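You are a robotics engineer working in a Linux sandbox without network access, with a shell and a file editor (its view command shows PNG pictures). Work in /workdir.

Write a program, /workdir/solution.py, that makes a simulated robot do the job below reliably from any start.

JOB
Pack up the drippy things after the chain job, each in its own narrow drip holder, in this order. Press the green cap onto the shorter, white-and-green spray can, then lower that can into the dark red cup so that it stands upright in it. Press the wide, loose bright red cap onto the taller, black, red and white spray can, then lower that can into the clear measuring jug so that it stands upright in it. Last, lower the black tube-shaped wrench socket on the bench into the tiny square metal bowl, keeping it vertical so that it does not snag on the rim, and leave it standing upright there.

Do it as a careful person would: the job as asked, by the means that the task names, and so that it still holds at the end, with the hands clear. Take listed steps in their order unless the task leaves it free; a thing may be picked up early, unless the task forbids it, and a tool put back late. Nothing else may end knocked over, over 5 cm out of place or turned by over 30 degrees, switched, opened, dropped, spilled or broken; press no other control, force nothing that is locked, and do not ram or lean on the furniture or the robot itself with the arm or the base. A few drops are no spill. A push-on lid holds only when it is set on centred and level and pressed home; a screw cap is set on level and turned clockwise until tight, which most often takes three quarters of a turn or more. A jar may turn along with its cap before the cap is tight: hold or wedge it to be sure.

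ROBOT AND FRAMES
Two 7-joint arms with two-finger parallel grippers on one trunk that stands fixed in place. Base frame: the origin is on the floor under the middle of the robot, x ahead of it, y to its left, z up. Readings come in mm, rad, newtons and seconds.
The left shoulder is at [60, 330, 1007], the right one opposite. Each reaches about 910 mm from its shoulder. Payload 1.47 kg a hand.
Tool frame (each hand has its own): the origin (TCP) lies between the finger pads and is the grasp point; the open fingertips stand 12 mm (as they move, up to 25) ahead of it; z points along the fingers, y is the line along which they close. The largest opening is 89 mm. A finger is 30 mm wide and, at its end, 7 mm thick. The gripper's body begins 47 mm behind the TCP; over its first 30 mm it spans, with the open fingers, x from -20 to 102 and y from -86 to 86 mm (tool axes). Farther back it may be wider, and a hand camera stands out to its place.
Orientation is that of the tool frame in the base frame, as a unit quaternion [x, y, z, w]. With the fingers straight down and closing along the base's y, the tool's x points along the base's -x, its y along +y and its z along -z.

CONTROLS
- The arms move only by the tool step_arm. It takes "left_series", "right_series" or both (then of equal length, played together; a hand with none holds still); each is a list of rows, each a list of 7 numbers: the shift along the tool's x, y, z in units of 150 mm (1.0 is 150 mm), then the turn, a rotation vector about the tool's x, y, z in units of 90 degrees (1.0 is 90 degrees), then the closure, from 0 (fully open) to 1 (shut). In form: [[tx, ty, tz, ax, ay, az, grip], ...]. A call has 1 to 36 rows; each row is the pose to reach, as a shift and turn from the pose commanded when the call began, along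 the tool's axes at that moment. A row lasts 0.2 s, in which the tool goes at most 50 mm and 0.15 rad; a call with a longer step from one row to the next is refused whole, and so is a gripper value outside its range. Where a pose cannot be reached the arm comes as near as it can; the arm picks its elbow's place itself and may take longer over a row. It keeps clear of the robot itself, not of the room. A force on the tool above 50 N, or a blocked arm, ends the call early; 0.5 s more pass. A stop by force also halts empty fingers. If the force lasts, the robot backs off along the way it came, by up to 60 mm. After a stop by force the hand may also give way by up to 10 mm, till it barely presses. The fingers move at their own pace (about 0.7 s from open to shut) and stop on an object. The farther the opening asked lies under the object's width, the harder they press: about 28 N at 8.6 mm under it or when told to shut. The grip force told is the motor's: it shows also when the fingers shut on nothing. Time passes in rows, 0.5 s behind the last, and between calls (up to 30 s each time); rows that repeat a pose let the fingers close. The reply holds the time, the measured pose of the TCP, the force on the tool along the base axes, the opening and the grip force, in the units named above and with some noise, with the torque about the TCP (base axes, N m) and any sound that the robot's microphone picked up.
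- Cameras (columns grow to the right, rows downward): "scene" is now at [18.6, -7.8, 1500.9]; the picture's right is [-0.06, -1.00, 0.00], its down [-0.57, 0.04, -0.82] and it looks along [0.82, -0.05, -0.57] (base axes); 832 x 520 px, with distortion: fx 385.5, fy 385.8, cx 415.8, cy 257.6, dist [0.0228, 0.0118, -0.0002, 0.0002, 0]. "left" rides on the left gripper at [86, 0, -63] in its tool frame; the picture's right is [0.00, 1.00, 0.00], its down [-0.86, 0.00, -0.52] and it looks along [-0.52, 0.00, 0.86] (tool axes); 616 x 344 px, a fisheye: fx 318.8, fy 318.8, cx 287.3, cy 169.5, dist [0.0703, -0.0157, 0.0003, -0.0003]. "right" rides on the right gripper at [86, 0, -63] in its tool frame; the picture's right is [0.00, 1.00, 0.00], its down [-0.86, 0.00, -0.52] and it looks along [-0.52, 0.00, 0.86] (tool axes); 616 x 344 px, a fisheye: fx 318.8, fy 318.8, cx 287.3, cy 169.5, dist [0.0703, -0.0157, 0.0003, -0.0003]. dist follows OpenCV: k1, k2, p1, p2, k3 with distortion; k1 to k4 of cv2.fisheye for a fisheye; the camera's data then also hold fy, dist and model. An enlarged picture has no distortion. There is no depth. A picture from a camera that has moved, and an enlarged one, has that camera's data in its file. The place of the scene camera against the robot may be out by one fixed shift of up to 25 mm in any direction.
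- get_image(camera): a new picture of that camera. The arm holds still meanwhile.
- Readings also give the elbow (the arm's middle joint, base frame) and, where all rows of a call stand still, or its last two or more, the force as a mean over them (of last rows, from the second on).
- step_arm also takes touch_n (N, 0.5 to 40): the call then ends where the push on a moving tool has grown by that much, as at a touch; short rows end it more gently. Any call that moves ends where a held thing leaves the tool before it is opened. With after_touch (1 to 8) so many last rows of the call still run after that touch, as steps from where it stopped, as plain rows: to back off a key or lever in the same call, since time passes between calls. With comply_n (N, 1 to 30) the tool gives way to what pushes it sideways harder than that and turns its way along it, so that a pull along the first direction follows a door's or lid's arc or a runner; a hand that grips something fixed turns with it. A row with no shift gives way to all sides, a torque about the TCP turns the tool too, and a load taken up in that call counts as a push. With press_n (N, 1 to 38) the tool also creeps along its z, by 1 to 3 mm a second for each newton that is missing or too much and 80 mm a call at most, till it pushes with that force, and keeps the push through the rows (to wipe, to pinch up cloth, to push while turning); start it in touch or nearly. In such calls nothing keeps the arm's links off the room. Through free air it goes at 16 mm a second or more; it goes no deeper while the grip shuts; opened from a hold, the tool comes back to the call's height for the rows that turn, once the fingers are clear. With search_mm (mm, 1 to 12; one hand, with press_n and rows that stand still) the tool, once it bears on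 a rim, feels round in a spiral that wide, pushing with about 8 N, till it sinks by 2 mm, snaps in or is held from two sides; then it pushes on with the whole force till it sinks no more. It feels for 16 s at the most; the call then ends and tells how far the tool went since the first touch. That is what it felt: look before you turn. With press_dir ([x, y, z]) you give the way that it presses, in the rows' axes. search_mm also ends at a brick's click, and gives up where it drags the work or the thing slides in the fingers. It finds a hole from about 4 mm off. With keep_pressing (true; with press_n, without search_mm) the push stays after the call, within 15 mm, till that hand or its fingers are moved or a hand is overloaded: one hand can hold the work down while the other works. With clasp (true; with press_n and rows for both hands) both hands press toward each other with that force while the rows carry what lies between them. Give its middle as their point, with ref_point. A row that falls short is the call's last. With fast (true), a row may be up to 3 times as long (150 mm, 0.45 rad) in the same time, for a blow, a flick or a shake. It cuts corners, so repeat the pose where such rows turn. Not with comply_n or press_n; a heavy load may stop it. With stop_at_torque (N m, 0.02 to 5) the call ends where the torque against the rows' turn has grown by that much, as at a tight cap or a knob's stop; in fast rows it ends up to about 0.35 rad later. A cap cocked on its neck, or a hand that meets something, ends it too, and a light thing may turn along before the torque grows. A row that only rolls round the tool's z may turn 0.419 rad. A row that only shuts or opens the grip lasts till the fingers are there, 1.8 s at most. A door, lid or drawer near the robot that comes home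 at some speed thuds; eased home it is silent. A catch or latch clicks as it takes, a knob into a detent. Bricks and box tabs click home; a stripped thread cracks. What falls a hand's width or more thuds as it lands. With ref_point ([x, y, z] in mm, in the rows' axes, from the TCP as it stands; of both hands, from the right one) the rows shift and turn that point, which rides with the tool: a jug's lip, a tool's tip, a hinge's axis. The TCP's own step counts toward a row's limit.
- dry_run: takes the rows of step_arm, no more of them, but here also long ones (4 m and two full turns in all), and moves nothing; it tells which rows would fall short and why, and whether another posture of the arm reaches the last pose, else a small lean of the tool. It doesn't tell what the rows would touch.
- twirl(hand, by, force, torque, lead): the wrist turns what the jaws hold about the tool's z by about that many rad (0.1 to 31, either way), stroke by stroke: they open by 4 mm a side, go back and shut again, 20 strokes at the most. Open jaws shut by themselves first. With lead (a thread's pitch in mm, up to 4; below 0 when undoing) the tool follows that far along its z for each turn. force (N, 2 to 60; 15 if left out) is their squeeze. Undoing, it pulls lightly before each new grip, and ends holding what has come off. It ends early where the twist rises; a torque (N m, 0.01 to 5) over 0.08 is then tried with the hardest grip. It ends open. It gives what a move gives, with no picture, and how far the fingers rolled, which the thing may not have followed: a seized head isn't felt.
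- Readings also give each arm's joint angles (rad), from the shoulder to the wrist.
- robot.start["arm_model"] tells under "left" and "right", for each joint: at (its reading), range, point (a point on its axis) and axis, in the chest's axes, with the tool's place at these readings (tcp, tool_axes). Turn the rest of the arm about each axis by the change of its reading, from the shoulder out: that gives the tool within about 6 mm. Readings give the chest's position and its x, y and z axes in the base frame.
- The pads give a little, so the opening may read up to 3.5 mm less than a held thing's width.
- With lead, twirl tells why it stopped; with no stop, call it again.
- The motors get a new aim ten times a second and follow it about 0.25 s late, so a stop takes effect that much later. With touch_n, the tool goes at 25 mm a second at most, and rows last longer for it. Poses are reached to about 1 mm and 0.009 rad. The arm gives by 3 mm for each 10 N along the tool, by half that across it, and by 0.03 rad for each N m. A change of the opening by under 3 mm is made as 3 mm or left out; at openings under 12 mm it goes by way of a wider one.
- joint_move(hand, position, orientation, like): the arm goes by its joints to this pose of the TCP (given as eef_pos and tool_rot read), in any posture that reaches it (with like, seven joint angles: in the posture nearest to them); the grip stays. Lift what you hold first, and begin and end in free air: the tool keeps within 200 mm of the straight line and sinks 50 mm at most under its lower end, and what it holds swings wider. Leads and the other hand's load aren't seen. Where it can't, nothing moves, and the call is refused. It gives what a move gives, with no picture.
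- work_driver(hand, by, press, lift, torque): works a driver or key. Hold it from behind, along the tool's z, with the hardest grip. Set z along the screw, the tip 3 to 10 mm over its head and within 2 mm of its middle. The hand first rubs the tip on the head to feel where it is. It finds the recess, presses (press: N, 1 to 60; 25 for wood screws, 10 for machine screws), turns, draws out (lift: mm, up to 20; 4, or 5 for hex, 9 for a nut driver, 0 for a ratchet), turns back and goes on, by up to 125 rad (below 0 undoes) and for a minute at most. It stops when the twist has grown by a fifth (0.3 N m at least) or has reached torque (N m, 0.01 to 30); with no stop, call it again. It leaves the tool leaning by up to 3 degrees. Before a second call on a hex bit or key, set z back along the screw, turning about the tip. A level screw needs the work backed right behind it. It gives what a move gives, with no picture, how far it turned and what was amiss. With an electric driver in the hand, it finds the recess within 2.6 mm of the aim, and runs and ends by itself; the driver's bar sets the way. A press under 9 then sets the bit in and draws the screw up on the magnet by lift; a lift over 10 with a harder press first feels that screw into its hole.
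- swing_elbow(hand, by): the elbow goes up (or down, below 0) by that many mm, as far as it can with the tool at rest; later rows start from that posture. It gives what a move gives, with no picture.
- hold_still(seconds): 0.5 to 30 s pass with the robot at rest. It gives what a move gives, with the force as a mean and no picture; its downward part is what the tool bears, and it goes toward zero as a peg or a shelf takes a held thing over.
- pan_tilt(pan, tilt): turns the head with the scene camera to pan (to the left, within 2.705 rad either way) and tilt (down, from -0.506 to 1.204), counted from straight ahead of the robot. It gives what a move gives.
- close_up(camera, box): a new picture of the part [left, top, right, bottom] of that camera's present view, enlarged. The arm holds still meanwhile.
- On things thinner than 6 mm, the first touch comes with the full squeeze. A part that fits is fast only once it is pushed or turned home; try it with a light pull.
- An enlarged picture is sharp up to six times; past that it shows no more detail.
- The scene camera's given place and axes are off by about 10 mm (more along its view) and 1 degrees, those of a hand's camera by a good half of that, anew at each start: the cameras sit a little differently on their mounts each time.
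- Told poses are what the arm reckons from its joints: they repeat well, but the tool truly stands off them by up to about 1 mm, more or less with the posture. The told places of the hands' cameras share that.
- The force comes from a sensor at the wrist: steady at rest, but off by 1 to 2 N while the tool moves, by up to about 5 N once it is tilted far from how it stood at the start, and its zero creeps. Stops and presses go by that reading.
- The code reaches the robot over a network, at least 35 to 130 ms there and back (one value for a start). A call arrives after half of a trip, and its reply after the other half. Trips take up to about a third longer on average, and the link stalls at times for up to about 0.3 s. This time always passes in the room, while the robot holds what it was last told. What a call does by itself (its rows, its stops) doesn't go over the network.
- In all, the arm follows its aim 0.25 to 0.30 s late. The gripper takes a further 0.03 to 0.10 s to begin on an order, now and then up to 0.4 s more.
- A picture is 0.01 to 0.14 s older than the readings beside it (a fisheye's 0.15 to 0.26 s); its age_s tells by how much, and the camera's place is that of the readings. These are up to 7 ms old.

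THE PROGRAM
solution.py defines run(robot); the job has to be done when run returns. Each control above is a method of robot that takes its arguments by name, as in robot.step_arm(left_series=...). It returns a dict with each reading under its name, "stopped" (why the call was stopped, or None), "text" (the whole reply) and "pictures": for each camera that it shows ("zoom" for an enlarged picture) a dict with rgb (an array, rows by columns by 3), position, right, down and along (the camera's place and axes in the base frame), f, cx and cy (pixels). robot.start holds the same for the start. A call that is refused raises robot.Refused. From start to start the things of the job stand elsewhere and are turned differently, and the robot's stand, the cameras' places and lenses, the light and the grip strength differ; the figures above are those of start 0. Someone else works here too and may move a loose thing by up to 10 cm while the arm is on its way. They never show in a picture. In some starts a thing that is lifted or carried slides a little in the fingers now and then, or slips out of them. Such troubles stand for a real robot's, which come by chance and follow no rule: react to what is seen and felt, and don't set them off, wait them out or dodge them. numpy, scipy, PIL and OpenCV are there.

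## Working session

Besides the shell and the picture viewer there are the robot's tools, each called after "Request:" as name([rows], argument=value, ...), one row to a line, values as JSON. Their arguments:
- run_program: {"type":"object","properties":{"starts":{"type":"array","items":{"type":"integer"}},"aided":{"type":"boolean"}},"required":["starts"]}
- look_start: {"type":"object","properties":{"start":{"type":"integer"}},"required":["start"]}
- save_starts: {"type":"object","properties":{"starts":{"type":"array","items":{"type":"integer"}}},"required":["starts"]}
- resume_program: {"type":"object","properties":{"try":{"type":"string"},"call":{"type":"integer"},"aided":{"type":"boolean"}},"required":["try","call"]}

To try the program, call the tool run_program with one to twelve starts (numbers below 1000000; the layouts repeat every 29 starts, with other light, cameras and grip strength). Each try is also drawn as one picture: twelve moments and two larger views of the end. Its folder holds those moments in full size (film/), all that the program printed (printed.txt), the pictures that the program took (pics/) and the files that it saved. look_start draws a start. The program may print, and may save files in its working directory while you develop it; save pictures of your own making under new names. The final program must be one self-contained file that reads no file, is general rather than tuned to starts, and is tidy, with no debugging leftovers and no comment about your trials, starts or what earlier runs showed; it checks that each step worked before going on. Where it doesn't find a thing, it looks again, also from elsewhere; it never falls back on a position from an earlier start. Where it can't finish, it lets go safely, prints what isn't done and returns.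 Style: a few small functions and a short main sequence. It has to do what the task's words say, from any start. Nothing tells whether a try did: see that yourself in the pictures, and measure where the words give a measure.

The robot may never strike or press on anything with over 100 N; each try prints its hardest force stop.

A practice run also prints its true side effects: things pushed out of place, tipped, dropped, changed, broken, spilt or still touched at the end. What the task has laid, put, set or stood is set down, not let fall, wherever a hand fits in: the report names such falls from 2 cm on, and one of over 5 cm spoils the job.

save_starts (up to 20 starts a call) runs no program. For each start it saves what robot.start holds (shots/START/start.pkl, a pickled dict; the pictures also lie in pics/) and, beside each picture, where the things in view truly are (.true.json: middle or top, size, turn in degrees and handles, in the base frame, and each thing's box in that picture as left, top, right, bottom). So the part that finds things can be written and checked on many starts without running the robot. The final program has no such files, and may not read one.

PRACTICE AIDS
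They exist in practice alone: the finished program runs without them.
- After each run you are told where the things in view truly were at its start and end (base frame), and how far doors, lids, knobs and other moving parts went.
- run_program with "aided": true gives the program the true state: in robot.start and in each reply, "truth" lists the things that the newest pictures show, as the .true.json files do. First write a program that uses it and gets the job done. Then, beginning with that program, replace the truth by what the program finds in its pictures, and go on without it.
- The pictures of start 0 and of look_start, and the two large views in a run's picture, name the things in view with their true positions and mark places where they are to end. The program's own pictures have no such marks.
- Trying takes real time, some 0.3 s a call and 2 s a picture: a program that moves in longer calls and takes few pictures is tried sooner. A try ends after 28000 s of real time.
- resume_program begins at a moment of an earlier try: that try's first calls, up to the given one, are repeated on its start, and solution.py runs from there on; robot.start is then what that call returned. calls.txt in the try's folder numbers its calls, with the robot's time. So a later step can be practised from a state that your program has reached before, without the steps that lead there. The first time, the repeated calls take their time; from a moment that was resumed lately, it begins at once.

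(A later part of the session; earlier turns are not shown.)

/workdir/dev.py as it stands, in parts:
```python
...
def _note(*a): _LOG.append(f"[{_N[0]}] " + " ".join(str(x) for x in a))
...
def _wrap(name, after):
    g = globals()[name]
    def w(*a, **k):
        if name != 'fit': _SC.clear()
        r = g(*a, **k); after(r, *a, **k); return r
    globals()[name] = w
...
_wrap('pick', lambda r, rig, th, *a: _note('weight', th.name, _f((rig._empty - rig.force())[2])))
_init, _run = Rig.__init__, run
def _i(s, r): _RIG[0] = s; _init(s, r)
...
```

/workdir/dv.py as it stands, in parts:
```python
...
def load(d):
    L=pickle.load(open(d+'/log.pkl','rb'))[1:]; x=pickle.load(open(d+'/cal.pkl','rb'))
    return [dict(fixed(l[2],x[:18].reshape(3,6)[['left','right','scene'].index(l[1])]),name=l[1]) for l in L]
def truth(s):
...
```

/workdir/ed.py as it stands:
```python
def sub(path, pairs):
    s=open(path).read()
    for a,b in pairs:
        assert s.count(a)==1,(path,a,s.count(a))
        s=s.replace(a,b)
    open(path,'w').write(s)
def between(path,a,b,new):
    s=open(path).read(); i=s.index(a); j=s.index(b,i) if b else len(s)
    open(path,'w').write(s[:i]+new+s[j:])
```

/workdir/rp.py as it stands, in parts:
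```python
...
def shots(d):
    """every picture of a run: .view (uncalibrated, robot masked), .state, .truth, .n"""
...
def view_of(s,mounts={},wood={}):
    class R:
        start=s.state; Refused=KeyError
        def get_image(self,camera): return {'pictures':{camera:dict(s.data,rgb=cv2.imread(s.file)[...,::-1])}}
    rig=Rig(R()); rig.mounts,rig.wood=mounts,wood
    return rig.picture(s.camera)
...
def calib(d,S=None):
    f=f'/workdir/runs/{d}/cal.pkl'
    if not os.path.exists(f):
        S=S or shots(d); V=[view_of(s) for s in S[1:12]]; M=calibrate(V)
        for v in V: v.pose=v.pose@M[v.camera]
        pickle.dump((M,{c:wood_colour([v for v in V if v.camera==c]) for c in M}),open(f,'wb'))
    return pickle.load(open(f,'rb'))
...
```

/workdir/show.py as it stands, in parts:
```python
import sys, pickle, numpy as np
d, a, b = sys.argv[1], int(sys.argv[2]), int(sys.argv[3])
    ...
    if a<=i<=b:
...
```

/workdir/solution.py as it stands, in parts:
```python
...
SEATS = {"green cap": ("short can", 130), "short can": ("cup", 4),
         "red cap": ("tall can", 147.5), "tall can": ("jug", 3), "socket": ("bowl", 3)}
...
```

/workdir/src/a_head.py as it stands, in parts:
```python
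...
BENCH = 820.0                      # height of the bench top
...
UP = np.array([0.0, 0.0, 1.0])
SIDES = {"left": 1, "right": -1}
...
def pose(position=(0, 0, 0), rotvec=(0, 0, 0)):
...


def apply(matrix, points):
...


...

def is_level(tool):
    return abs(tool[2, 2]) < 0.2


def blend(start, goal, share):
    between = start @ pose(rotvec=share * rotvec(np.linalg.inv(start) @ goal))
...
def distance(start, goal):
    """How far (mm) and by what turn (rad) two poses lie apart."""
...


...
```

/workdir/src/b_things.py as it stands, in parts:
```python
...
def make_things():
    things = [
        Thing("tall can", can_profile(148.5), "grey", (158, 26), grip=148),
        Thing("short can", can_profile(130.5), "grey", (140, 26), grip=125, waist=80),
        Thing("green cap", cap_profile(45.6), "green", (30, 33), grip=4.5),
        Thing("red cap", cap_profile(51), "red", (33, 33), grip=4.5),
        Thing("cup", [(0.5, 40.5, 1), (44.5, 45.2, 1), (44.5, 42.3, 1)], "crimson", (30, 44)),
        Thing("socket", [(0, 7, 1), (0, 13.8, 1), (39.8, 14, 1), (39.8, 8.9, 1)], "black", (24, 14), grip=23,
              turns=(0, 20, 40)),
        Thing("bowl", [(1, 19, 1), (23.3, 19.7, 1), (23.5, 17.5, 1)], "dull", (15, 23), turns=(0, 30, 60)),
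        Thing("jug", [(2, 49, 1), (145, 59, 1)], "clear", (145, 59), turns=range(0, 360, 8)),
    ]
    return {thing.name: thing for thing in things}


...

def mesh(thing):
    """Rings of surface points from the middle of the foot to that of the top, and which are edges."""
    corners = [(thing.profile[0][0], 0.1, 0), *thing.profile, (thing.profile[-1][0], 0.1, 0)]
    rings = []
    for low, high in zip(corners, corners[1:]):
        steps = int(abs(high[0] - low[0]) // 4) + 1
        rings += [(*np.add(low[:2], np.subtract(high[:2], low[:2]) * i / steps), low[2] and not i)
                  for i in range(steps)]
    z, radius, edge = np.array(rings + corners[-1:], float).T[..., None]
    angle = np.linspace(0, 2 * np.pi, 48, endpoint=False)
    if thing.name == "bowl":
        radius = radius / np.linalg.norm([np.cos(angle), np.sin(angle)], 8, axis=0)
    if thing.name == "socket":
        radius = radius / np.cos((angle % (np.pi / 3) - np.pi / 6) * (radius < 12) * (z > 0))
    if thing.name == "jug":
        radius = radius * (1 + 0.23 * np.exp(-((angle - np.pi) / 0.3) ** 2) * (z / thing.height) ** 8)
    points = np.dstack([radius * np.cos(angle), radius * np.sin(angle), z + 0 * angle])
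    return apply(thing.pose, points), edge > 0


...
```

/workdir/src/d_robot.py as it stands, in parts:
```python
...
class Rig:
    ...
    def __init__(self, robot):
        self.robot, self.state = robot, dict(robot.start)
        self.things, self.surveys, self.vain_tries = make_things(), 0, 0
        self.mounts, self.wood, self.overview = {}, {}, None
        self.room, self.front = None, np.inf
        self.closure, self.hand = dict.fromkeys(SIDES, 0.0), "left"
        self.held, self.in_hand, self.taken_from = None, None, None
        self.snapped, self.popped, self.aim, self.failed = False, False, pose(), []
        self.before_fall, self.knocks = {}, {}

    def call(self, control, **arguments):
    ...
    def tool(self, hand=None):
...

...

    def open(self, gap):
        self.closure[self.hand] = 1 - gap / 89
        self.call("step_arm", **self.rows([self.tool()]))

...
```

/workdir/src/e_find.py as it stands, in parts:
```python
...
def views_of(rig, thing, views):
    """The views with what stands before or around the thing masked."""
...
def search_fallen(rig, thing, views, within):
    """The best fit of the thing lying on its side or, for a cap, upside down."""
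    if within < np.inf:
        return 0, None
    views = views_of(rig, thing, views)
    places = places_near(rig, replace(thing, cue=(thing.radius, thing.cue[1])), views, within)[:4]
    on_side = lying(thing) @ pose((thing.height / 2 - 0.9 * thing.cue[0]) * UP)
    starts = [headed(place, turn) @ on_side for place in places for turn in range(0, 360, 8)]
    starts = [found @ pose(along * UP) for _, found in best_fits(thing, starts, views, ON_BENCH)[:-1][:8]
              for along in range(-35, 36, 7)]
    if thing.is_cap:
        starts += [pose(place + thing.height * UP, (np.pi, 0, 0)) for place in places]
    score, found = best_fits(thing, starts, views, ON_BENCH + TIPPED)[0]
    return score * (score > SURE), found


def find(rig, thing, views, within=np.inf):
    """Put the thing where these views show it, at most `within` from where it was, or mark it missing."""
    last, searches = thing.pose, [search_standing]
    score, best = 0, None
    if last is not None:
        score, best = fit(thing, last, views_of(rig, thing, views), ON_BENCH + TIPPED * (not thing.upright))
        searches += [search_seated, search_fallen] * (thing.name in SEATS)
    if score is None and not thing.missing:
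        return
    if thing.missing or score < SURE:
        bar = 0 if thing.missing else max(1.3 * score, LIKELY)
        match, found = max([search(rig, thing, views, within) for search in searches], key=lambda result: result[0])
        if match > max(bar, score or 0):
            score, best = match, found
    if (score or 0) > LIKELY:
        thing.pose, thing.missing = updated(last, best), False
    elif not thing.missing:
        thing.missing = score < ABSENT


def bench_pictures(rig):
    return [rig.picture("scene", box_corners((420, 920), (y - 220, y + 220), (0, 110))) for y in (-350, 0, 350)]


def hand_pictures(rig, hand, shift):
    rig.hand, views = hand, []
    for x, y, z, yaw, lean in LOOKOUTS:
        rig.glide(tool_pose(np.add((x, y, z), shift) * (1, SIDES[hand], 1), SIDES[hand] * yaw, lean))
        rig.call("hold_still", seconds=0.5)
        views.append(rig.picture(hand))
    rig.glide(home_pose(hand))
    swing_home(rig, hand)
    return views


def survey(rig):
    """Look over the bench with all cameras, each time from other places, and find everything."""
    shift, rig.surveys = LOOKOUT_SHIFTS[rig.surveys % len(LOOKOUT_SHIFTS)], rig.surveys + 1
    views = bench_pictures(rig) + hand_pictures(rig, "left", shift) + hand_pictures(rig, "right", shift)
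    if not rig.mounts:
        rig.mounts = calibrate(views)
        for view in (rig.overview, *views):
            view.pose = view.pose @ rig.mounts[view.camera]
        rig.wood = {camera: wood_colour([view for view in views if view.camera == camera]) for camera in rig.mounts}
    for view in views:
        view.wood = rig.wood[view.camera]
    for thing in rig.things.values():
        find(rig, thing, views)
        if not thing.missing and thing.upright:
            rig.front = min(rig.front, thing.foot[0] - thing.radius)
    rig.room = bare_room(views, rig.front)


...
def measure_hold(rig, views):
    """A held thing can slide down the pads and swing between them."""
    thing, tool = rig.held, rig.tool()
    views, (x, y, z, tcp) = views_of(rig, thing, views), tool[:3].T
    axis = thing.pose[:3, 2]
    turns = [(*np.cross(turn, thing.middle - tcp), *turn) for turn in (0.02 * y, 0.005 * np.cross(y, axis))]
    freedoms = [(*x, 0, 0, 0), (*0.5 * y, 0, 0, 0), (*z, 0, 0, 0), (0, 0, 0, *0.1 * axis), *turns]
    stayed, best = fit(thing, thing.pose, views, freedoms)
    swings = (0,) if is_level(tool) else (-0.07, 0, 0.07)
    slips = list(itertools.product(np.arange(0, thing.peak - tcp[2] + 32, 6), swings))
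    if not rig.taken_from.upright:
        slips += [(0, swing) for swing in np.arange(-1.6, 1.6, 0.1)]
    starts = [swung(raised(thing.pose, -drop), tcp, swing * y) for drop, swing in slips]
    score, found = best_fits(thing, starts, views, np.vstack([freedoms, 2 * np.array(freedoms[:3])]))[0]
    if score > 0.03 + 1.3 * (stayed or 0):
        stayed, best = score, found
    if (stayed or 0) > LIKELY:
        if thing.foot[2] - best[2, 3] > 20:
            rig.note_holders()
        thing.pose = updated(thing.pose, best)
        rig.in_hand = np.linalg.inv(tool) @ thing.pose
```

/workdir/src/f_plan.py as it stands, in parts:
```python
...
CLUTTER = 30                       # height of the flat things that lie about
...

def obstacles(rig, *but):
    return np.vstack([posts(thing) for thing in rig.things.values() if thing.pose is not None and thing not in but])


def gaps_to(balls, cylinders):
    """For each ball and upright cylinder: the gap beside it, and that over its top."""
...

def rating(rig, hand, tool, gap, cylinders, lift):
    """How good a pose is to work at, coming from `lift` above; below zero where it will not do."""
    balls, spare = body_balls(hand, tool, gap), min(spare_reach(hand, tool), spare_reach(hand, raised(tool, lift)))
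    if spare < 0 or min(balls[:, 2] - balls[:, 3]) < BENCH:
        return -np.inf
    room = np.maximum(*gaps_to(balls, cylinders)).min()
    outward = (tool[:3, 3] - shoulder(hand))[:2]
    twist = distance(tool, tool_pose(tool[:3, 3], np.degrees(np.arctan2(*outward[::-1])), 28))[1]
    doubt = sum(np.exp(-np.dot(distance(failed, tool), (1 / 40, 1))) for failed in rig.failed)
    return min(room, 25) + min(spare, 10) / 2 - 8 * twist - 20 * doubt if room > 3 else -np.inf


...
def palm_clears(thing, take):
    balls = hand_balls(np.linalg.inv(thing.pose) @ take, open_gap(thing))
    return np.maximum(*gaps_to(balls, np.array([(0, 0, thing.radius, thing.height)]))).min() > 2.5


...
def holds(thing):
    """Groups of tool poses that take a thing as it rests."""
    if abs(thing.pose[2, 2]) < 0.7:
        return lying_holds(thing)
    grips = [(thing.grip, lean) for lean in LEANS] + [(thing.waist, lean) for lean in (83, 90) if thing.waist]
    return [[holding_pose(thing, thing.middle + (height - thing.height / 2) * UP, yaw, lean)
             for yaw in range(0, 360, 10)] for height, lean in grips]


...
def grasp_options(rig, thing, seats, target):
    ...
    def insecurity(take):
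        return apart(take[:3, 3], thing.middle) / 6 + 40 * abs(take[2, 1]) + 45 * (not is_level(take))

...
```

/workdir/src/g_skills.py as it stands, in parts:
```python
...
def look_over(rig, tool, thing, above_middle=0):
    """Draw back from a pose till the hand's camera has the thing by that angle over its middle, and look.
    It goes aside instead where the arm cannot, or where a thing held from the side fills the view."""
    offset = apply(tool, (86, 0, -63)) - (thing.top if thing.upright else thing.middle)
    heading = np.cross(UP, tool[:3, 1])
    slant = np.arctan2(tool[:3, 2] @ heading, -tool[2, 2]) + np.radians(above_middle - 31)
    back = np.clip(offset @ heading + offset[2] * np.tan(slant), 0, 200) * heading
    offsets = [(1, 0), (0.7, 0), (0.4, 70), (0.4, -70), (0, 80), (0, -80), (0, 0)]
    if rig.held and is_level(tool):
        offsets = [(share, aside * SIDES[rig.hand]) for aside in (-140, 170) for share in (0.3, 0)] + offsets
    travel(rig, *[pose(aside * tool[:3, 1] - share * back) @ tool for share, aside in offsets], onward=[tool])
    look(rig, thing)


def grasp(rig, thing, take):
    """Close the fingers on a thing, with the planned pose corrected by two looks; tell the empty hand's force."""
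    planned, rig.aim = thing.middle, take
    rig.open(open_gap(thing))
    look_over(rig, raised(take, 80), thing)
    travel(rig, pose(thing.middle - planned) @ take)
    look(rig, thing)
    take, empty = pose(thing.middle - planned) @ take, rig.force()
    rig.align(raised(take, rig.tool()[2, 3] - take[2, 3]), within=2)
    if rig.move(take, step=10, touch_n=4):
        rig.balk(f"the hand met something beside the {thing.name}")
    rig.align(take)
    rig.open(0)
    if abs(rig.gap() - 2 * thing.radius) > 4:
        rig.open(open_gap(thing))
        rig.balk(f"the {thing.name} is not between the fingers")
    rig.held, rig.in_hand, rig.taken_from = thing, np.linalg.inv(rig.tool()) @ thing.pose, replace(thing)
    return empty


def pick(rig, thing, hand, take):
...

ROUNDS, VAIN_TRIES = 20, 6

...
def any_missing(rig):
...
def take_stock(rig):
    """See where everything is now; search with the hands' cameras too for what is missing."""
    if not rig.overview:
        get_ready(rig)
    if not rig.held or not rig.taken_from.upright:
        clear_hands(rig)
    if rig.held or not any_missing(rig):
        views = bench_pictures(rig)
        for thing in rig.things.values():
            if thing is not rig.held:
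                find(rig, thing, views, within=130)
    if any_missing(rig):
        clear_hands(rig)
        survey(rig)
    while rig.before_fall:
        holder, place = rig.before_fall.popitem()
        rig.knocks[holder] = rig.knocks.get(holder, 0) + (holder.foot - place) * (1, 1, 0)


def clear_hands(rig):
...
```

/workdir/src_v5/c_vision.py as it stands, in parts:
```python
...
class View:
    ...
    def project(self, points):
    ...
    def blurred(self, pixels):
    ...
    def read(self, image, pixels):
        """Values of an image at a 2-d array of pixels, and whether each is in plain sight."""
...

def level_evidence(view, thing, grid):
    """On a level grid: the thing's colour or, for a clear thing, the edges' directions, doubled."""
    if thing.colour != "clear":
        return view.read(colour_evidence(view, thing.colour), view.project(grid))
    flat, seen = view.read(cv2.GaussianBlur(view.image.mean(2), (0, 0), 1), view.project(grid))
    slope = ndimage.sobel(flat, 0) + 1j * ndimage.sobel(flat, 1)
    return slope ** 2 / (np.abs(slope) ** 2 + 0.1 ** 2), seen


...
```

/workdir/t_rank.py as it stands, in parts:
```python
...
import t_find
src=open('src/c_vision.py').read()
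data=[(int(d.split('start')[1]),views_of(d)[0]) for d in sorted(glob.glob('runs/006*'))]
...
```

View /workdir/my/m.png

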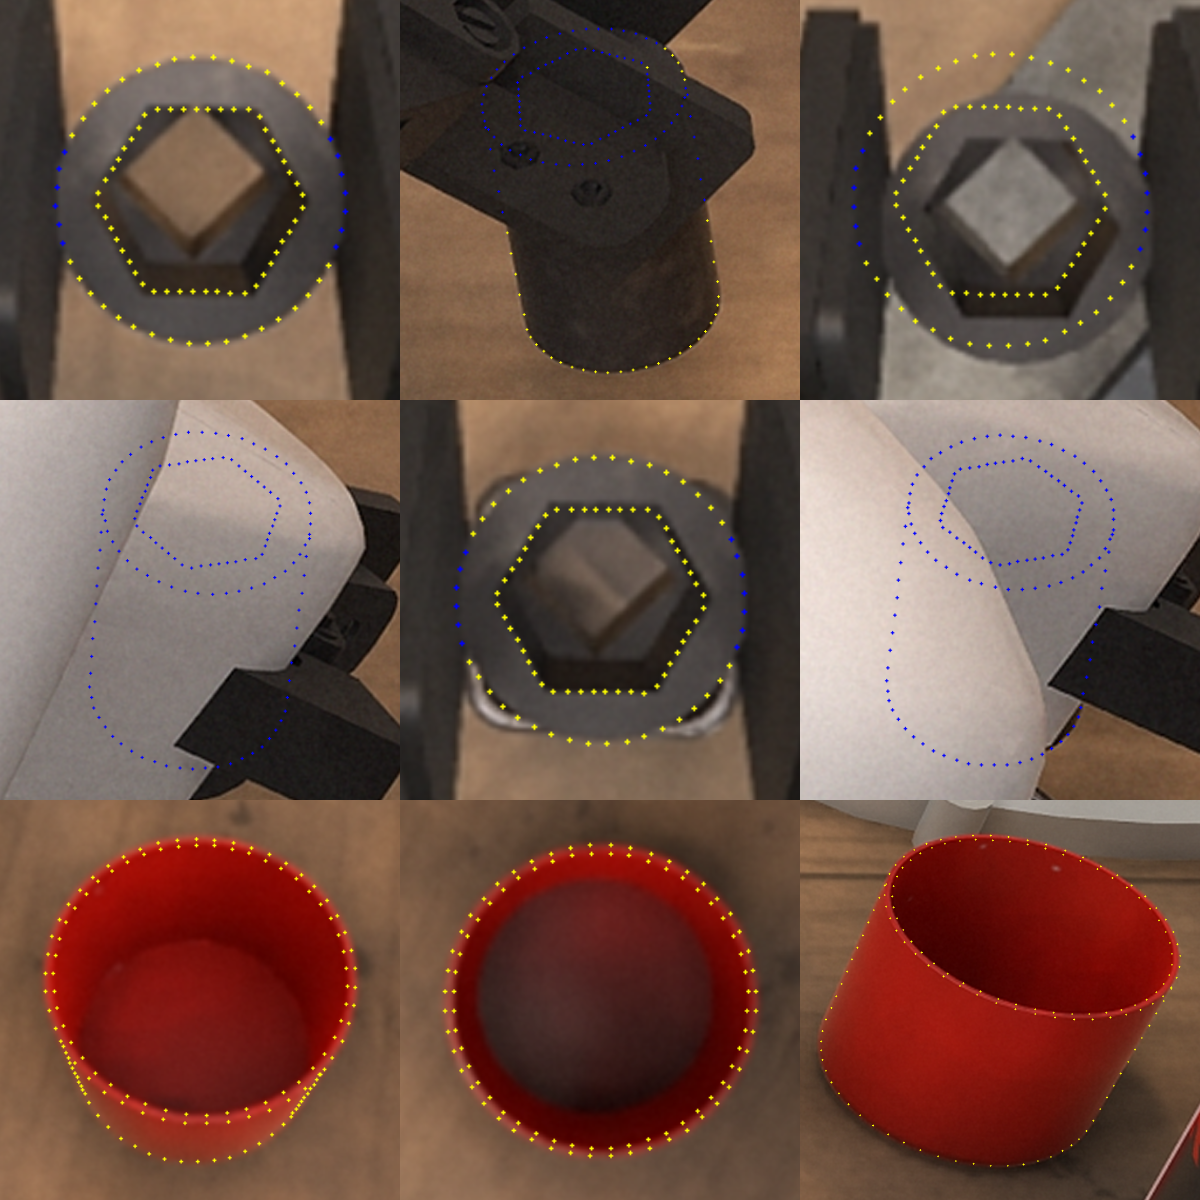

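```bash
cd /workdir; python3 show.py 034_start103 209 220; cat > /tmp/t.py <<'EOF'
import sys; sys.path.insert(0,'/workdir')
from rp import *
st,rec=pickle.load(open('runs/034_start103/rec.pkl','rb'))
for i in (211,212,213,214):
    n,k,o=rec[i-1]; print(i,n,list(o.keys())[:30] if i==213 else '',o['text'][:500] if i in(211,213) else '')
    for c,p in o.get('pictures',{}).items(): print(c,p)
# camera-versus-tool disagreement over all logged runs
for d in sorted(glob.glob('runs/03[0-9]*/rec.pkl')+glob.glob('runs/028*/rec.pkl')):
    st,rec=pickle.load(open(d,'rb')); state=dict(st); bad=[]
    for i,(n,k,o) in enumerate(rec,1):
        state.update(o)
        if n=='get_image' and k['camera']!='scene':
            h=k['camera']; t=pose(state[h+'_eef_pos'],Rotation.from_quat(state[h+'_tool_rot']).as_rotvec())
            bad.append((i,apply(np.linalg.inv(t),o['pictures'][h]['position']),h))
    out=[]
    for h in SIDES:
        B=[b for b in bad if b[2]==h]; med=np.median([b[1] for b in B],0)
        out+=[(b[0],round(np.linalg.norm(b[1]-med),1)) for b in B if np.linalg.norm(b[1]-med)>0.8]
    if out: print(d,out)
EOF
python3 /tmp/t.py
```

```text
209 close_up None l  None F None M None gap None None  
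210 dry_run None l 17 None F None M None gap None None  
211 step_arm 291.2 l 15 [457.1, -81.4, 919.4] F [0.3, 0.1, 0.6] M [0.04, 0.09, -0.02] gap 28.0 23.6  
212 hold_still 292.3 l  [458.7, -82.3, 923.9] F [1.9, -0.9, 3.3] M [0.27, 0.29, -0.05] gap 28.0 23.9  
213 get_image None l  None F None M None gap None None  
214 close_up None l  None F None M None gap None None  
215 step_arm 295.0 l 7 [524.8, -159.5, 917.8] F [-0.2, 0.3, -1.4] M [-0.04, -0.03, 0.0] gap 28.0 23.8  
216 step_arm 295.8 l 1 [525.8, -161.4, 924.5] F [-0.1, 0.3, -0.7] M [-0.02, 0.01, -0.03] gap 28.0 24.0  
217 hold_still 296.9 l  [525.9, -161.2, 924.2] F [0.0, 0.4, -0.8] M [-0.03, 0.01, -0.04] gap 28.0 24.0  
218 get_image None l  None F None M None gap None None  
219 close_up None l  None F None M None gap None None  
220 close_up None l  None F None M None gap None None  
211 step_arm  clock: 291.2
left_eef_pos: [457.1, -81.4, 919.4]
left_tool_rot: [0.837, -0.393, 0.344, 0.162]
left_ft_force: [0.3, 0.1, 0.6]
left_moment: [0.04, 0.09, -0.02]
left_finger_gap: 28.0
left_grasp_force: 23.6
left_joint angles: [0.574, 0.202, 0.41, 2.15, 1.744, -0.129, -1.73]
left_elbow: [138.1, 254.9, 1283.9]
right_eef_pos: [400.0, -560.3, 1199.9]
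right_tool_rot: [0.964, 0.0, 0.267, -0.002]
right_ft_force: [0.1, 0.3, 0.3]
right_moment: [-0.02, 0.03, -0.03]
right_finger_gap: 80.8
right_grasp_force: 0.
212 hold_still  
213 get_image ['stopped', 'text', 'taken', 'truth', 'pictures'] taken
left {'position': array([ 466.8,  -94. , 1020.6]), 'right': array([-0.77, -0.64,  0.  ]), 'down': array([-0.62,  0.75, -0.22]), 'along': array([ 0.14, -0.17, -0.97]), 'f': 318.8, 'cx': 287.3, 'cy': 169.5, 'fy': 318.8, 'dist': array([ 0.07, -0.02,  0.  , -0.  ]), 'model': 'fisheye', 'age_s': 0.222}
214 close_up  
zoom {'position': array([   6.7,    0. , 1479.1]), 'right': array([ 0., -1.,  0.]), 'down': array([-0.72, -0.  , -0.7 ]), 'along': array([ 0.7 ,  0.  , -0.72]), 'f': 2561.8, 'cx': -41.5, 'cy': -27.1, 'age_s': 0.036}
runs/030_start13/rec.pkl [(21, np.float64(0.9))]
runs/030_start5/rec.pkl [(26, np.float64(0.9))]
runs/031_start0/rec.pkl [(334, np.float64(1.3))]
runs/031_start1/rec.pkl [(229, np.float64(0.9))]
runs/031_start14/rec.pkl [(171, np.float64(1.1))]
runs/031_start22/rec.pkl [(347, np.float64(0.8)), (126, np.float64(0.8))]
runs/031_start4/rec.pkl [(156, np.float64(0.9))]
runs/031_start6/rec.pkl [(317, np.float64(1.2)), (321, np.float64(1.0)), (327, np.float64(1.2)), (332, np.float64(0.9))]
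runs/033_start215/rec.pkl [(26, np.float64(0.8))]
runs/033_start218/rec.pkl [(29, np.float64(0.9)), (35, np.float64(0.9))]
runs/034_start103/rec.pkl [(213, np.float64(9.3))]
runs/034_start205/rec.pkl [(21, np.float64(0.9))]
runs/034_start212/rec.pkl [(377, np.float64(0.8))]
runs/034_start215/rec.pkl [(82, np.float64(0.9)), (86, np.float64(0.9)), (93, np.float64(1.2))]
runs/034_start218/rec.pkl [(117, np.float64(1.0))]
runs/034_start22/rec.pkl [(12, np.float64(0.9))]
```

```bash
cd /workdir; grep -l "truetilt 1[78]" runs/*/log.txt; cat > t45.py <<'EOF'
from rp import *
def feat(th,v):
    a=np.linspace(0,2*np.pi,24,endpoint=False); ring=np.c_[np.cos(a),np.sin(a),0*a]
    top=th.foot+th.height*UP; disc=top+np.vstack([ring*r for r in (6,14,22)])
    to=(v.eye-top)*(1,1,0); to/=np.linalg.norm(to)
    near=ring[ring@to>0.6]; wall=np.vstack([th.foot+near*32+z*th.height*UP for z in (.3,.5,.7)])
    im=v.blurred(1).max(2); (d,s1),(w,s2)=[v.read(im,v.project(p)[None]) for p in (disc,wall)]
    el=np.degrees(np.arcsin((v.eye-top)[2]/np.linalg.norm(v.eye-top)))
    if s1.all() and s2.all() and el<65: return float(np.median(d)-np.median(w))
def show(d,a,b,names):
    S=shots(d); M,W=calib(d,S); ss=[s for s in S if a<=s.n<=b]; V=[view_of(s,M,W) for s in ss]; out=[]
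    for n in names:
        t=ss[-1].truth[n]; th=make_things()[n]; th.pose=pose((*t['centre'][:2],820))
        f=[(v.camera[0],feat(th,v)) for v in V]; f=[x for x in f if x[1] is not None]
        out.append(f"{n} tilt {t['tilt']} s "+' '.join(f'{x:.2f}' for c,x in f if c=='s')+' | h '+' '.join(f'{x:.2f}' for c,x in f if c!='s'))
    print(d,' ;; '.join(out))
if __name__=='__main__':
    show('034_start212',189,222,['red cap']); show('034_start212',232,234,['red cap'])
    for d in sorted(glob.glob('runs/034*')+glob.glob('runs/028*')): show(d[5:],5,37,['red cap','green cap'])
EOF
time python3 t45.py
```

```text
runs/034_start212/log.txt
034_start212 red cap tilt 180 s -0.05 | h -0.08 -0.15
034_start212 red cap tilt 180 s -0.05 | h 
028_start103 red cap tilt 0 s 0.36 | h 0.38 ;; green cap tilt 0 s 0.53 | h 0.90
028_start108 red cap tilt 0 s 0.39 | h 0.46 ;; green cap tilt 0 s 0.53 | h 0.88
028_start112 red cap tilt 0 s 0.34 | h 0.43 0.46 ;; green cap tilt 0 s 0.57 0.56 | h 0.94
028_start113 red cap tilt 0 s 0.38 | h 0.43 ;; green cap tilt 0 s 0.52 | h 1.02
028_start114 red cap tilt 0 s 0.35 | h 0.41 ;; green cap tilt 0 s 0.52 | h 0.88
028_start115 red cap tilt 0 s 0.33 | h 0.49 0.46 ;; green cap tilt 0 s 0.55 0.53 | h 0.94
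028_start116 red cap tilt 0 s 0.37 | h 0.42 ;; green cap tilt 0 s 0.53 | h 0.86
028_start117 red cap tilt 0 s 0.37 | h 0.29 ;; green cap tilt 0 s 0.55 | h 0.90
028_start118 red cap tilt 0 s 0.37 | h 0.43 ;; green cap tilt 0 s 0.54 | h 0.87
028_start119 red cap tilt 0 s 0.37 | h 0.32 0.39 0.33 ;; green cap tilt 0 s 0.56 | h 0.25
028_start120 red cap tilt 0 s 0.37 | h 0.42 ;; green cap tilt 0 s 0.51 | h 0.87
028_start121 red cap tilt 0 s 0.36 | h 0.39 ;; green cap tilt 0 s 0.51 | h 0.89
034_start0 red cap tilt 0 s 0.37 | h 0.46 ;; green cap tilt 0 s 0.53 | h 0.87
034_start103 red cap tilt 0 s 0.36 | h 0.40 ;; green cap tilt 0 s 0.53 | h 0.89
034_start116 red cap tilt 0 s 0.37 | h 0.43 ;; green cap tilt 0 s 0.53 | h 0.91
034_start14 red cap tilt 0 s 0.39 | h 0.45 0.43 ;; green cap tilt 0 s 0.55 | h 0.62
034_start205 red cap tilt 0 s 0.35 | h 0.42 ;; green cap tilt 0 s 0.52 | h 0.86
034_start212 red cap tilt 0 s 0.35 | h 0.38 ;; green cap tilt 0 s 0.54 | h -0.01
034_start215 red cap tilt 0 s 0.35 | h 0.44 ;; green cap tilt 0 s 0.53 | h 0.99
034_start216 red cap tilt 0 s 0.32 | h 0.43 ;; green cap tilt 0 s 0.53 | h 0.81
034_start218 red cap tilt 0 s 0.35 | h 0.39 ;; green cap tilt 0 s 0.16 | h 0.91
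034_start22 red cap tilt 0 s 0.34 | h 0.44 0.43 ;; green cap tilt 0 s 0.53 0.54 | h 0.98
034_start220 red cap tilt 0 s 0.34 | h 0.49 0.43 ;; green cap tilt 0 s 0.52 | h 0.58
034_start5 red cap tilt 0 s 0.37 | h 0.42 ;; green cap tilt 0 s 0.53 | h 0.87
real	3m32.405s
user	3m35.748s
sys	0m23.146s
```

```bash
cd /workdir; cat > /tmp/e2.py <<'EOF'
import sys; sys.path.insert(0,'/workdir')
from ed import *
sub('src/a_head.py', [('''def is_level(tool):
    return abs(tool[2, 2]) < 0.2


''','')])
sub('src/b_things.py', [
('grip=125, waist=80)','grip=125, waist=82)'),
('''def mesh(thing):''','''def by_waist(thing, tool):
    """Whether the tool holds a thing well down its side."""
    return thing.peak - tool[2, 3] > 50


def mesh(thing):'''),
])
sub('src/c_vision.py', [
('''def level_evidence(view, thing, grid):''','''def top_glow(view, cap):
    """How much brighter than its wall a cap's upper end shows, or None where either is hidden."""
    toward = np.arctan2(*(view.eye - cap.middle)[1::-1])
    ring = np.array([(np.cos(toward + turn), np.sin(toward + turn), 0) for turn in np.linspace(-3, 3, 25)])
    end = cap.middle + cap.height / 2 * UP + ring * np.reshape((6, 14, 22), (3, 1, 1))
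    wall = cap.middle + cap.radius * ring[9:16] + UP * np.reshape((-10, 0, 10), (3, 1, 1))
    readings = [view.read(view.blurred(1).max(2), view.project(points)) for points in (end, wall)]
    if min(seen.mean() for _, seen in readings) < 0.6:
        return None
    return np.subtract(*[np.median(brightness[seen]) for brightness, seen in readings])


def level_evidence(view, thing, grid):'''),
])
sub('src/d_robot.py', [
('''        self.held, self.in_hand, self.taken_from = None, None, None
''','''        self.held, self.in_hand, self.taken_from, self.retrying = None, None, None, False
'''),
('''    def open(self, gap):''','''    def settle(self):
        """Wait till the hand is at rest, so that its told pose holds for the next pictures."""
        for _ in range(5):
            before = self.tool()
            self.call("hold_still", seconds=0.5)
            if distance(before, self.tool())[0] < 1.5:
                return

    def open(self, gap):'''),
])
sub('src/e_find.py', [
('''    """The best fit of the thing lying on its side or, for a cap, upside down."""''','''    """The best fit of the thing lying on its side."""'''),
('''    if thing.is_cap:
        starts += [pose(place + thing.height * UP, (np.pi, 0, 0)) for place in places]
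''',''),
('''    last, searches = thing.pose, [search_standing]
''','''    last, searches = thing.pose, [search_standing] * int(thing.missing or thing.upright)
'''),
('''def bench_pictures(rig):''','''def check_way_up(rig, cap, views):
    """The outline does not tell whether a cap stands upside down, but the shade inside it does."""
    glows = [top_glow(view, cap) for view in views_of(rig, cap, views) if view.camera == "scene"]
    glows = [glow for glow in glows if glow is not None]
    if glows and cap.pose[2, 2] * (np.mean(glows) - 0.13) < 0:
        cap.pose = cap.pose @ pose(cap.height * UP, (np.pi, 0, 0))


def find_all(rig, views, within=np.inf):
    for thing in rig.things.values():
        if thing is not rig.held:
            find(rig, thing, views, within)
        if thing.is_cap and not (rig.held or thing.missing) and abs(thing.pose[2, 2]) > 0.95:
            check_way_up(rig, thing, views)


def bench_pictures(rig):'''),
('''        rig.call("hold_still", seconds=0.5)
        views.append''','''        rig.settle()
        views.append'''),
('''    for thing in rig.things.values():
        find(rig, thing, views)
        if not thing.missing and thing.upright:''','''    find_all(rig, views)
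    for thing in rig.things.values():
        if not thing.missing and thing.upright:'''),
('''    rig.call("hold_still", seconds=0.5)
    before = thing.top''','''    rig.settle()
    before = thing.top'''),
('swings = (0,) if is_level(tool) else','swings = (0,) if by_waist(thing, tool) else'),
])
sub('src/f_plan.py', [
('''def obstacles(rig, *but):''','''def sag(tool):
    """How far the forearm reaches down among the flat things if the arm takes its lowest posture."""
    return max(0, BENCH + CLUTTER + 60 + 103 * np.hypot(*tool[:2, 2]) - apply(tool, -247 * UP)[2])


def obstacles(rig, *but):'''),
('''    return min(room, 25) + min(spare, 10) / 2 - 8 * twist - 20 * doubt if room > 3 else -np.inf''',
'''    return min(room, 25) + min(spare, 10) / 2 - 8 * twist - 20 * doubt - sag(tool) / 3 if room > 3 else -np.inf'''),
('''    return np.maximum(*gaps_to(balls, np.array([(0, 0, thing.radius, thing.height)]))).min() > 2.5''',
'''    return np.maximum(*gaps_to(balls[balls[:, 3] > 20], np.array([(0, 0, thing.radius, thing.height)]))).min() > 8'''),
('for lean in (83, 90) if thing.waist]','for lean in (68, 75) if thing.waist]'),
('45 * (not is_level(take))','45 * (not by_waist(thing, take))'),
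])
sub('src/g_skills.py', [
('if rig.held and is_level(tool):','if rig.held and by_waist(rig.held, rig.tool()):'),
('''np.linalg.inv(rig.tool()) @ thing.pose, replace(thing)
    return empty
''','''np.linalg.inv(rig.tool()) @ thing.pose, replace(thing)
    rig.retrying = False
    return empty
'''),
('''    """See where everything is now; search with the hands' cameras too for what is missing."""''',
'''    """See where everything is now; search with the hands' cameras too for what is missing.
    A thing stays in the hand for one more try only."""'''),
('''    if not rig.held or not rig.taken_from.upright:
        clear_hands(rig)
    if rig.held or not any_missing(rig):
        views = bench_pictures(rig)
        for thing in rig.things.values():
            if thing is not rig.held:
                find(rig, thing, views, within=130)
''','''    retrying, rig.retrying = rig.retrying, not rig.retrying
    if retrying or not rig.held or not rig.taken_from.upright:
        clear_hands(rig)
    if rig.held or not any_missing(rig):
        find_all(rig, bench_pictures(rig), within=130)
'''),
('ROUNDS, VAIN_TRIES = 20, 6','ROUNDS, VAIN_TRIES = 25, 6'),
])
sub('dev.py', [("_init, _run = Rig", "_wrap('top_glow', lambda r, v, c: r is not None and _note('glow', c.name, round(r, 2)))\n_init, _run = Rig")])
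EOF
python3 /tmp/e2.py && ./build.sh && grep -n "def find(" -A 20 src/e_find.py
```

```text
1440 solution.py
79:def find(rig, thing, views, within=np.inf):
80-    """Put the thing where these views show it, at most `within` from where it was, or mark it missing."""
81-    last, searches = thing.pose, [search_standing] * int(thing.missing or thing.upright)
82-    score, best = 0, None
83-    if last is not None:
84-        score, best = fit(thing, last, views_of(rig, thing, views), ON_BENCH + TIPPED * (not thing.upright))
85-        searches += [search_seated, search_fallen] * (thing.name in SEATS)
86-    if score is None and not thing.missing:
87-        return
88-    if thing.missing or score < SURE:
89-        bar = 0 if thing.missing else max(1.3 * score, LIKELY)
90-        match, found = max([search(rig, thing, views, within) for search in searches], key=lambda result: result[0])
91-        if match > max(bar, score or 0):
92-            score, best = match, found
93-    if (score or 0) > LIKELY:
94-        thing.pose, thing.missing = updated(last, best), False
95-    elif not thing.missing:
96-        thing.missing = score < ABSENT
97-
98-
99-def check_way_up(rig, cap, views):
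```

```bash
cd /workdir; python3 - <<'EOF'
from ed import *
sub('src/e_find.py', [
('[search_standing] * int(thing.missing or thing.upright)','[search_standing]'),
('''        searches += [search_seated, search_fallen] * (thing.name in SEATS)
''','''        searches += [search_seated, search_fallen] * (thing.name in SEATS)
        if last[2, 2] < -0.9 and not thing.missing:
            searches.remove(search_standing)
'''),
])
EOF
cat > harness4.py <<'EOF'

# ======== test harness: the program is first made to turn both caps upside down, then has to cap the cans
_FAKE = {'red cap', 'green cap'}
_tg = top_glow
def top_glow(view, cap): return -1 if cap.name in _FAKE else _tg(view, cap)
_lg = let_go
def let_go(rig, resting):
    th = rig.held; _lg(rig, resting)
    if th.name in _FAKE and th.upright: _FAKE.discard(th.name); th.missing = True; _note('REALLY INVERTED NOW', th.name)
_os = open_steps
def open_steps(rig): return [s for s in _os(rig) if s[0].is_cap]
EOF
./build.sh; cat harness4.py >> solution.py
```

```text
1442 solution.py
```

Request:
run_program(starts=[212,0,7,18], aided=true)

```text
start 212: the program ran to its end; ended at 1652 s after 984 calls; force stops 0; side effects: none; picture: runs/035_start212/film.png
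truly, at the start (base frame, mm): chain lube can middle [630.0, 215.0, 901.0], turned -79.0 degrees; dark red parts cup middle [769.0, 90.0, 843.0], turned 176.0 degrees; spray can middle [558.0, -502.0, 909.0], turned -134.0 degrees; measuring jug middle [587.0, -155.0, 892.0], turned 162.0 degrees; extra-large impact socket middle [508.0, 323.0, 840.0], turned 12.0 degrees; float bowl middle [646.0, 1.0, 832.0], turned -93.0 degrees
truly, at the end (base frame, mm): chain lube can middle [630.0, 215.0, 901.0], turned -79.0 degrees; dark red parts cup middle [769.0, 90.0, 843.0], turned 176.0 degrees; spray can middle [558.0, -502.0, 909.0], turned -134.0 degrees; measuring jug middle [587.0, -155.0, 892.0], turned 162.0 degrees; extra-large impact socket middle [508.0, 323.0, 840.0], turned 12.0 degrees; float bowl middle [647.0, 1.0, 832.0], turned -91.0 degrees; lid middle [590.0, -370.0, 846.0], turned 0.0 degrees
truly, parts that move: left workbench drawer slides from 0 (shut) to 545 (open) mm: 0 at the start, 0 to 0 on the way, 0 at the end; right workbench drawer slides from 0 (shut) to 545 (open) mm: 0 at the start, 0 to 0 on the way, 0 at the end
the green cap is not found
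the green cap is not found
the green cap is not found
the green cap is not found
the green cap is not where it was
the green cap is not where it was
the green cap is not where it was
the green cap has left the fingers
the green cap has left the fingers
the green cap has left the fingers
the green cap has left the fingers
the green cap has left the fingers
the green cap has left the fingers
not done: green cap to short can
not done: red cap to tall can

start 0: the program ran to its end; ended at 1223 s after 824 calls; force stops 0; side effects: none; picture: runs/035_start0/film.png
truly, at the start (base frame, mm): chain lube can middle [652.0, 153.0, 901.0], turned 60.0 degrees; dark red parts cup middle [795.0, 74.0, 843.0], turned -77.0 degrees; spray can middle [671.0, -512.0, 909.0], turned -25.0 degrees; measuring jug middle [601.0, -143.0, 892.0], turned -105.0 degrees; extra-large impact socket middle [563.0, 190.0, 840.0], turned -53.0 degrees; float bowl middle [651.0, 15.0, 832.0], turned 157.0 degrees
truly, at the end (base frame, mm): chain lube can middle [652.0, 153.0, 901.0], turned 60.0 degrees; dark red parts cup middle [795.0, 74.0, 843.0], turned -77.0 degrees; spray can middle [671.0, -512.0, 909.0], turned -25.0 degrees; measuring jug middle [601.0, -143.0, 892.0], turned -105.0 degrees; extra-large impact socket middle [563.0, 190.0, 840.0], turned -53.0 degrees; float bowl middle [651.0, 15.0, 832.0], turned 157.0 degrees; lid middle [650.0, 649.0, 853.0], turned -30.0 degrees; lid middle [590.0, -370.0, 846.0], turned 0.0 degrees
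truly, parts that move: left workbench drawer slides from 0 (shut) to 545 (open) mm: 0 at the start, 0 to 0 on the way, 0 at the end
no free way
not done: green cap to short can
not done: red cap to tall can

start 7: the program ran to its end; ended at 1389 s after 901 calls; force stops 0; side effects: none; picture: runs/035_start7/film.png
truly, at the start (base frame, mm): chain lube can middle [580.0, 201.0, 901.0], turned 146.0 degrees; dark red parts cup middle [872.0, 112.0, 843.0], turned -82.0 degrees; spray can middle [622.0, -210.0, 909.0], turned -122.0 degrees; measuring jug middle [704.0, -45.0, 892.0], turned 0.0 degrees; extra-large impact socket middle [560.0, 391.0, 840.0], turned 64.0 degrees; float bowl middle [563.0, 81.0, 832.0], turned -77.0 degrees
truly, at the end (base frame, mm): chain lube can middle [580.0, 201.0, 901.0], turned 146.0 degrees; dark red parts cup middle [872.0, 112.0, 843.0], turned -82.0 degrees; spray can middle [622.0, -210.0, 909.0], turned -122.0 degrees; measuring jug middle [704.0, -45.0, 892.0], turned 0.0 degrees; extra-large impact socket middle [560.0, 391.0, 840.0], turned 64.0 degrees; float bowl middle [563.0, 81.0, 832.0], turned -77.0 degrees; lid middle [603.0, 649.0, 853.0], turned -29.0 degrees
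truly, parts that move: left workbench drawer slides from 0 (shut) to 545 (open) mm: 0 at the start, 0 to 0 on the way, 0 at the end
the green cap is not found
the green cap is not where it was
the green cap has not come down on its seat
the green cap has left the fingers
not done: green cap to short can
not done: red cap to tall can

start 18: the program ran to its end; ended at 1153 s after 670 calls; force stops 0; side effects: none; picture: runs/035_start18/film.png
truly, at the start (base frame, mm): chain lube can middle [506.0, 320.0, 901.0], turned -148.0 degrees; dark red parts cup middle [841.0, 176.0, 843.0], turned -166.0 degrees; spray can middle [633.0, -168.0, 909.0], turned 169.0 degrees; measuring jug middle [543.0, 10.0, 892.0], turned -115.0 degrees; extra-large impact socket middle [572.0, 179.0, 840.0], turned -108.0 degrees; float bowl middle [722.0, 117.0, 832.0], turned -125.0 degrees
truly, at the end (base frame, mm): chain lube can middle [504.0, 322.0, 901.0], turned -148.0 degrees; dark red parts cup middle [841.0, 176.0, 843.0], turned -166.0 degrees; spray can middle [633.0, -167.0, 909.0], turned 169.0 degrees; measuring jug middle [543.0, 10.0, 892.0], turned -115.0 degrees; extra-large impact socket middle [572.0, 179.0, 840.0], turned -108.0 degrees; float bowl middle [722.0, 117.0, 832.0], turned -125.0 degrees; lid middle [504.0, 322.0, 973.0], turned -5.0 degrees
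truly, parts that move: right workbench drawer slides from 0 (shut) to 545 (open) mm: 0 at the start, 0 to 0 on the way, 0 at the end; left workbench drawer slides from 0 (shut) to 545 (open) mm: 0 at the start, 0 to 0 on the way, 0 at the end
the red cap has left the fingers
```

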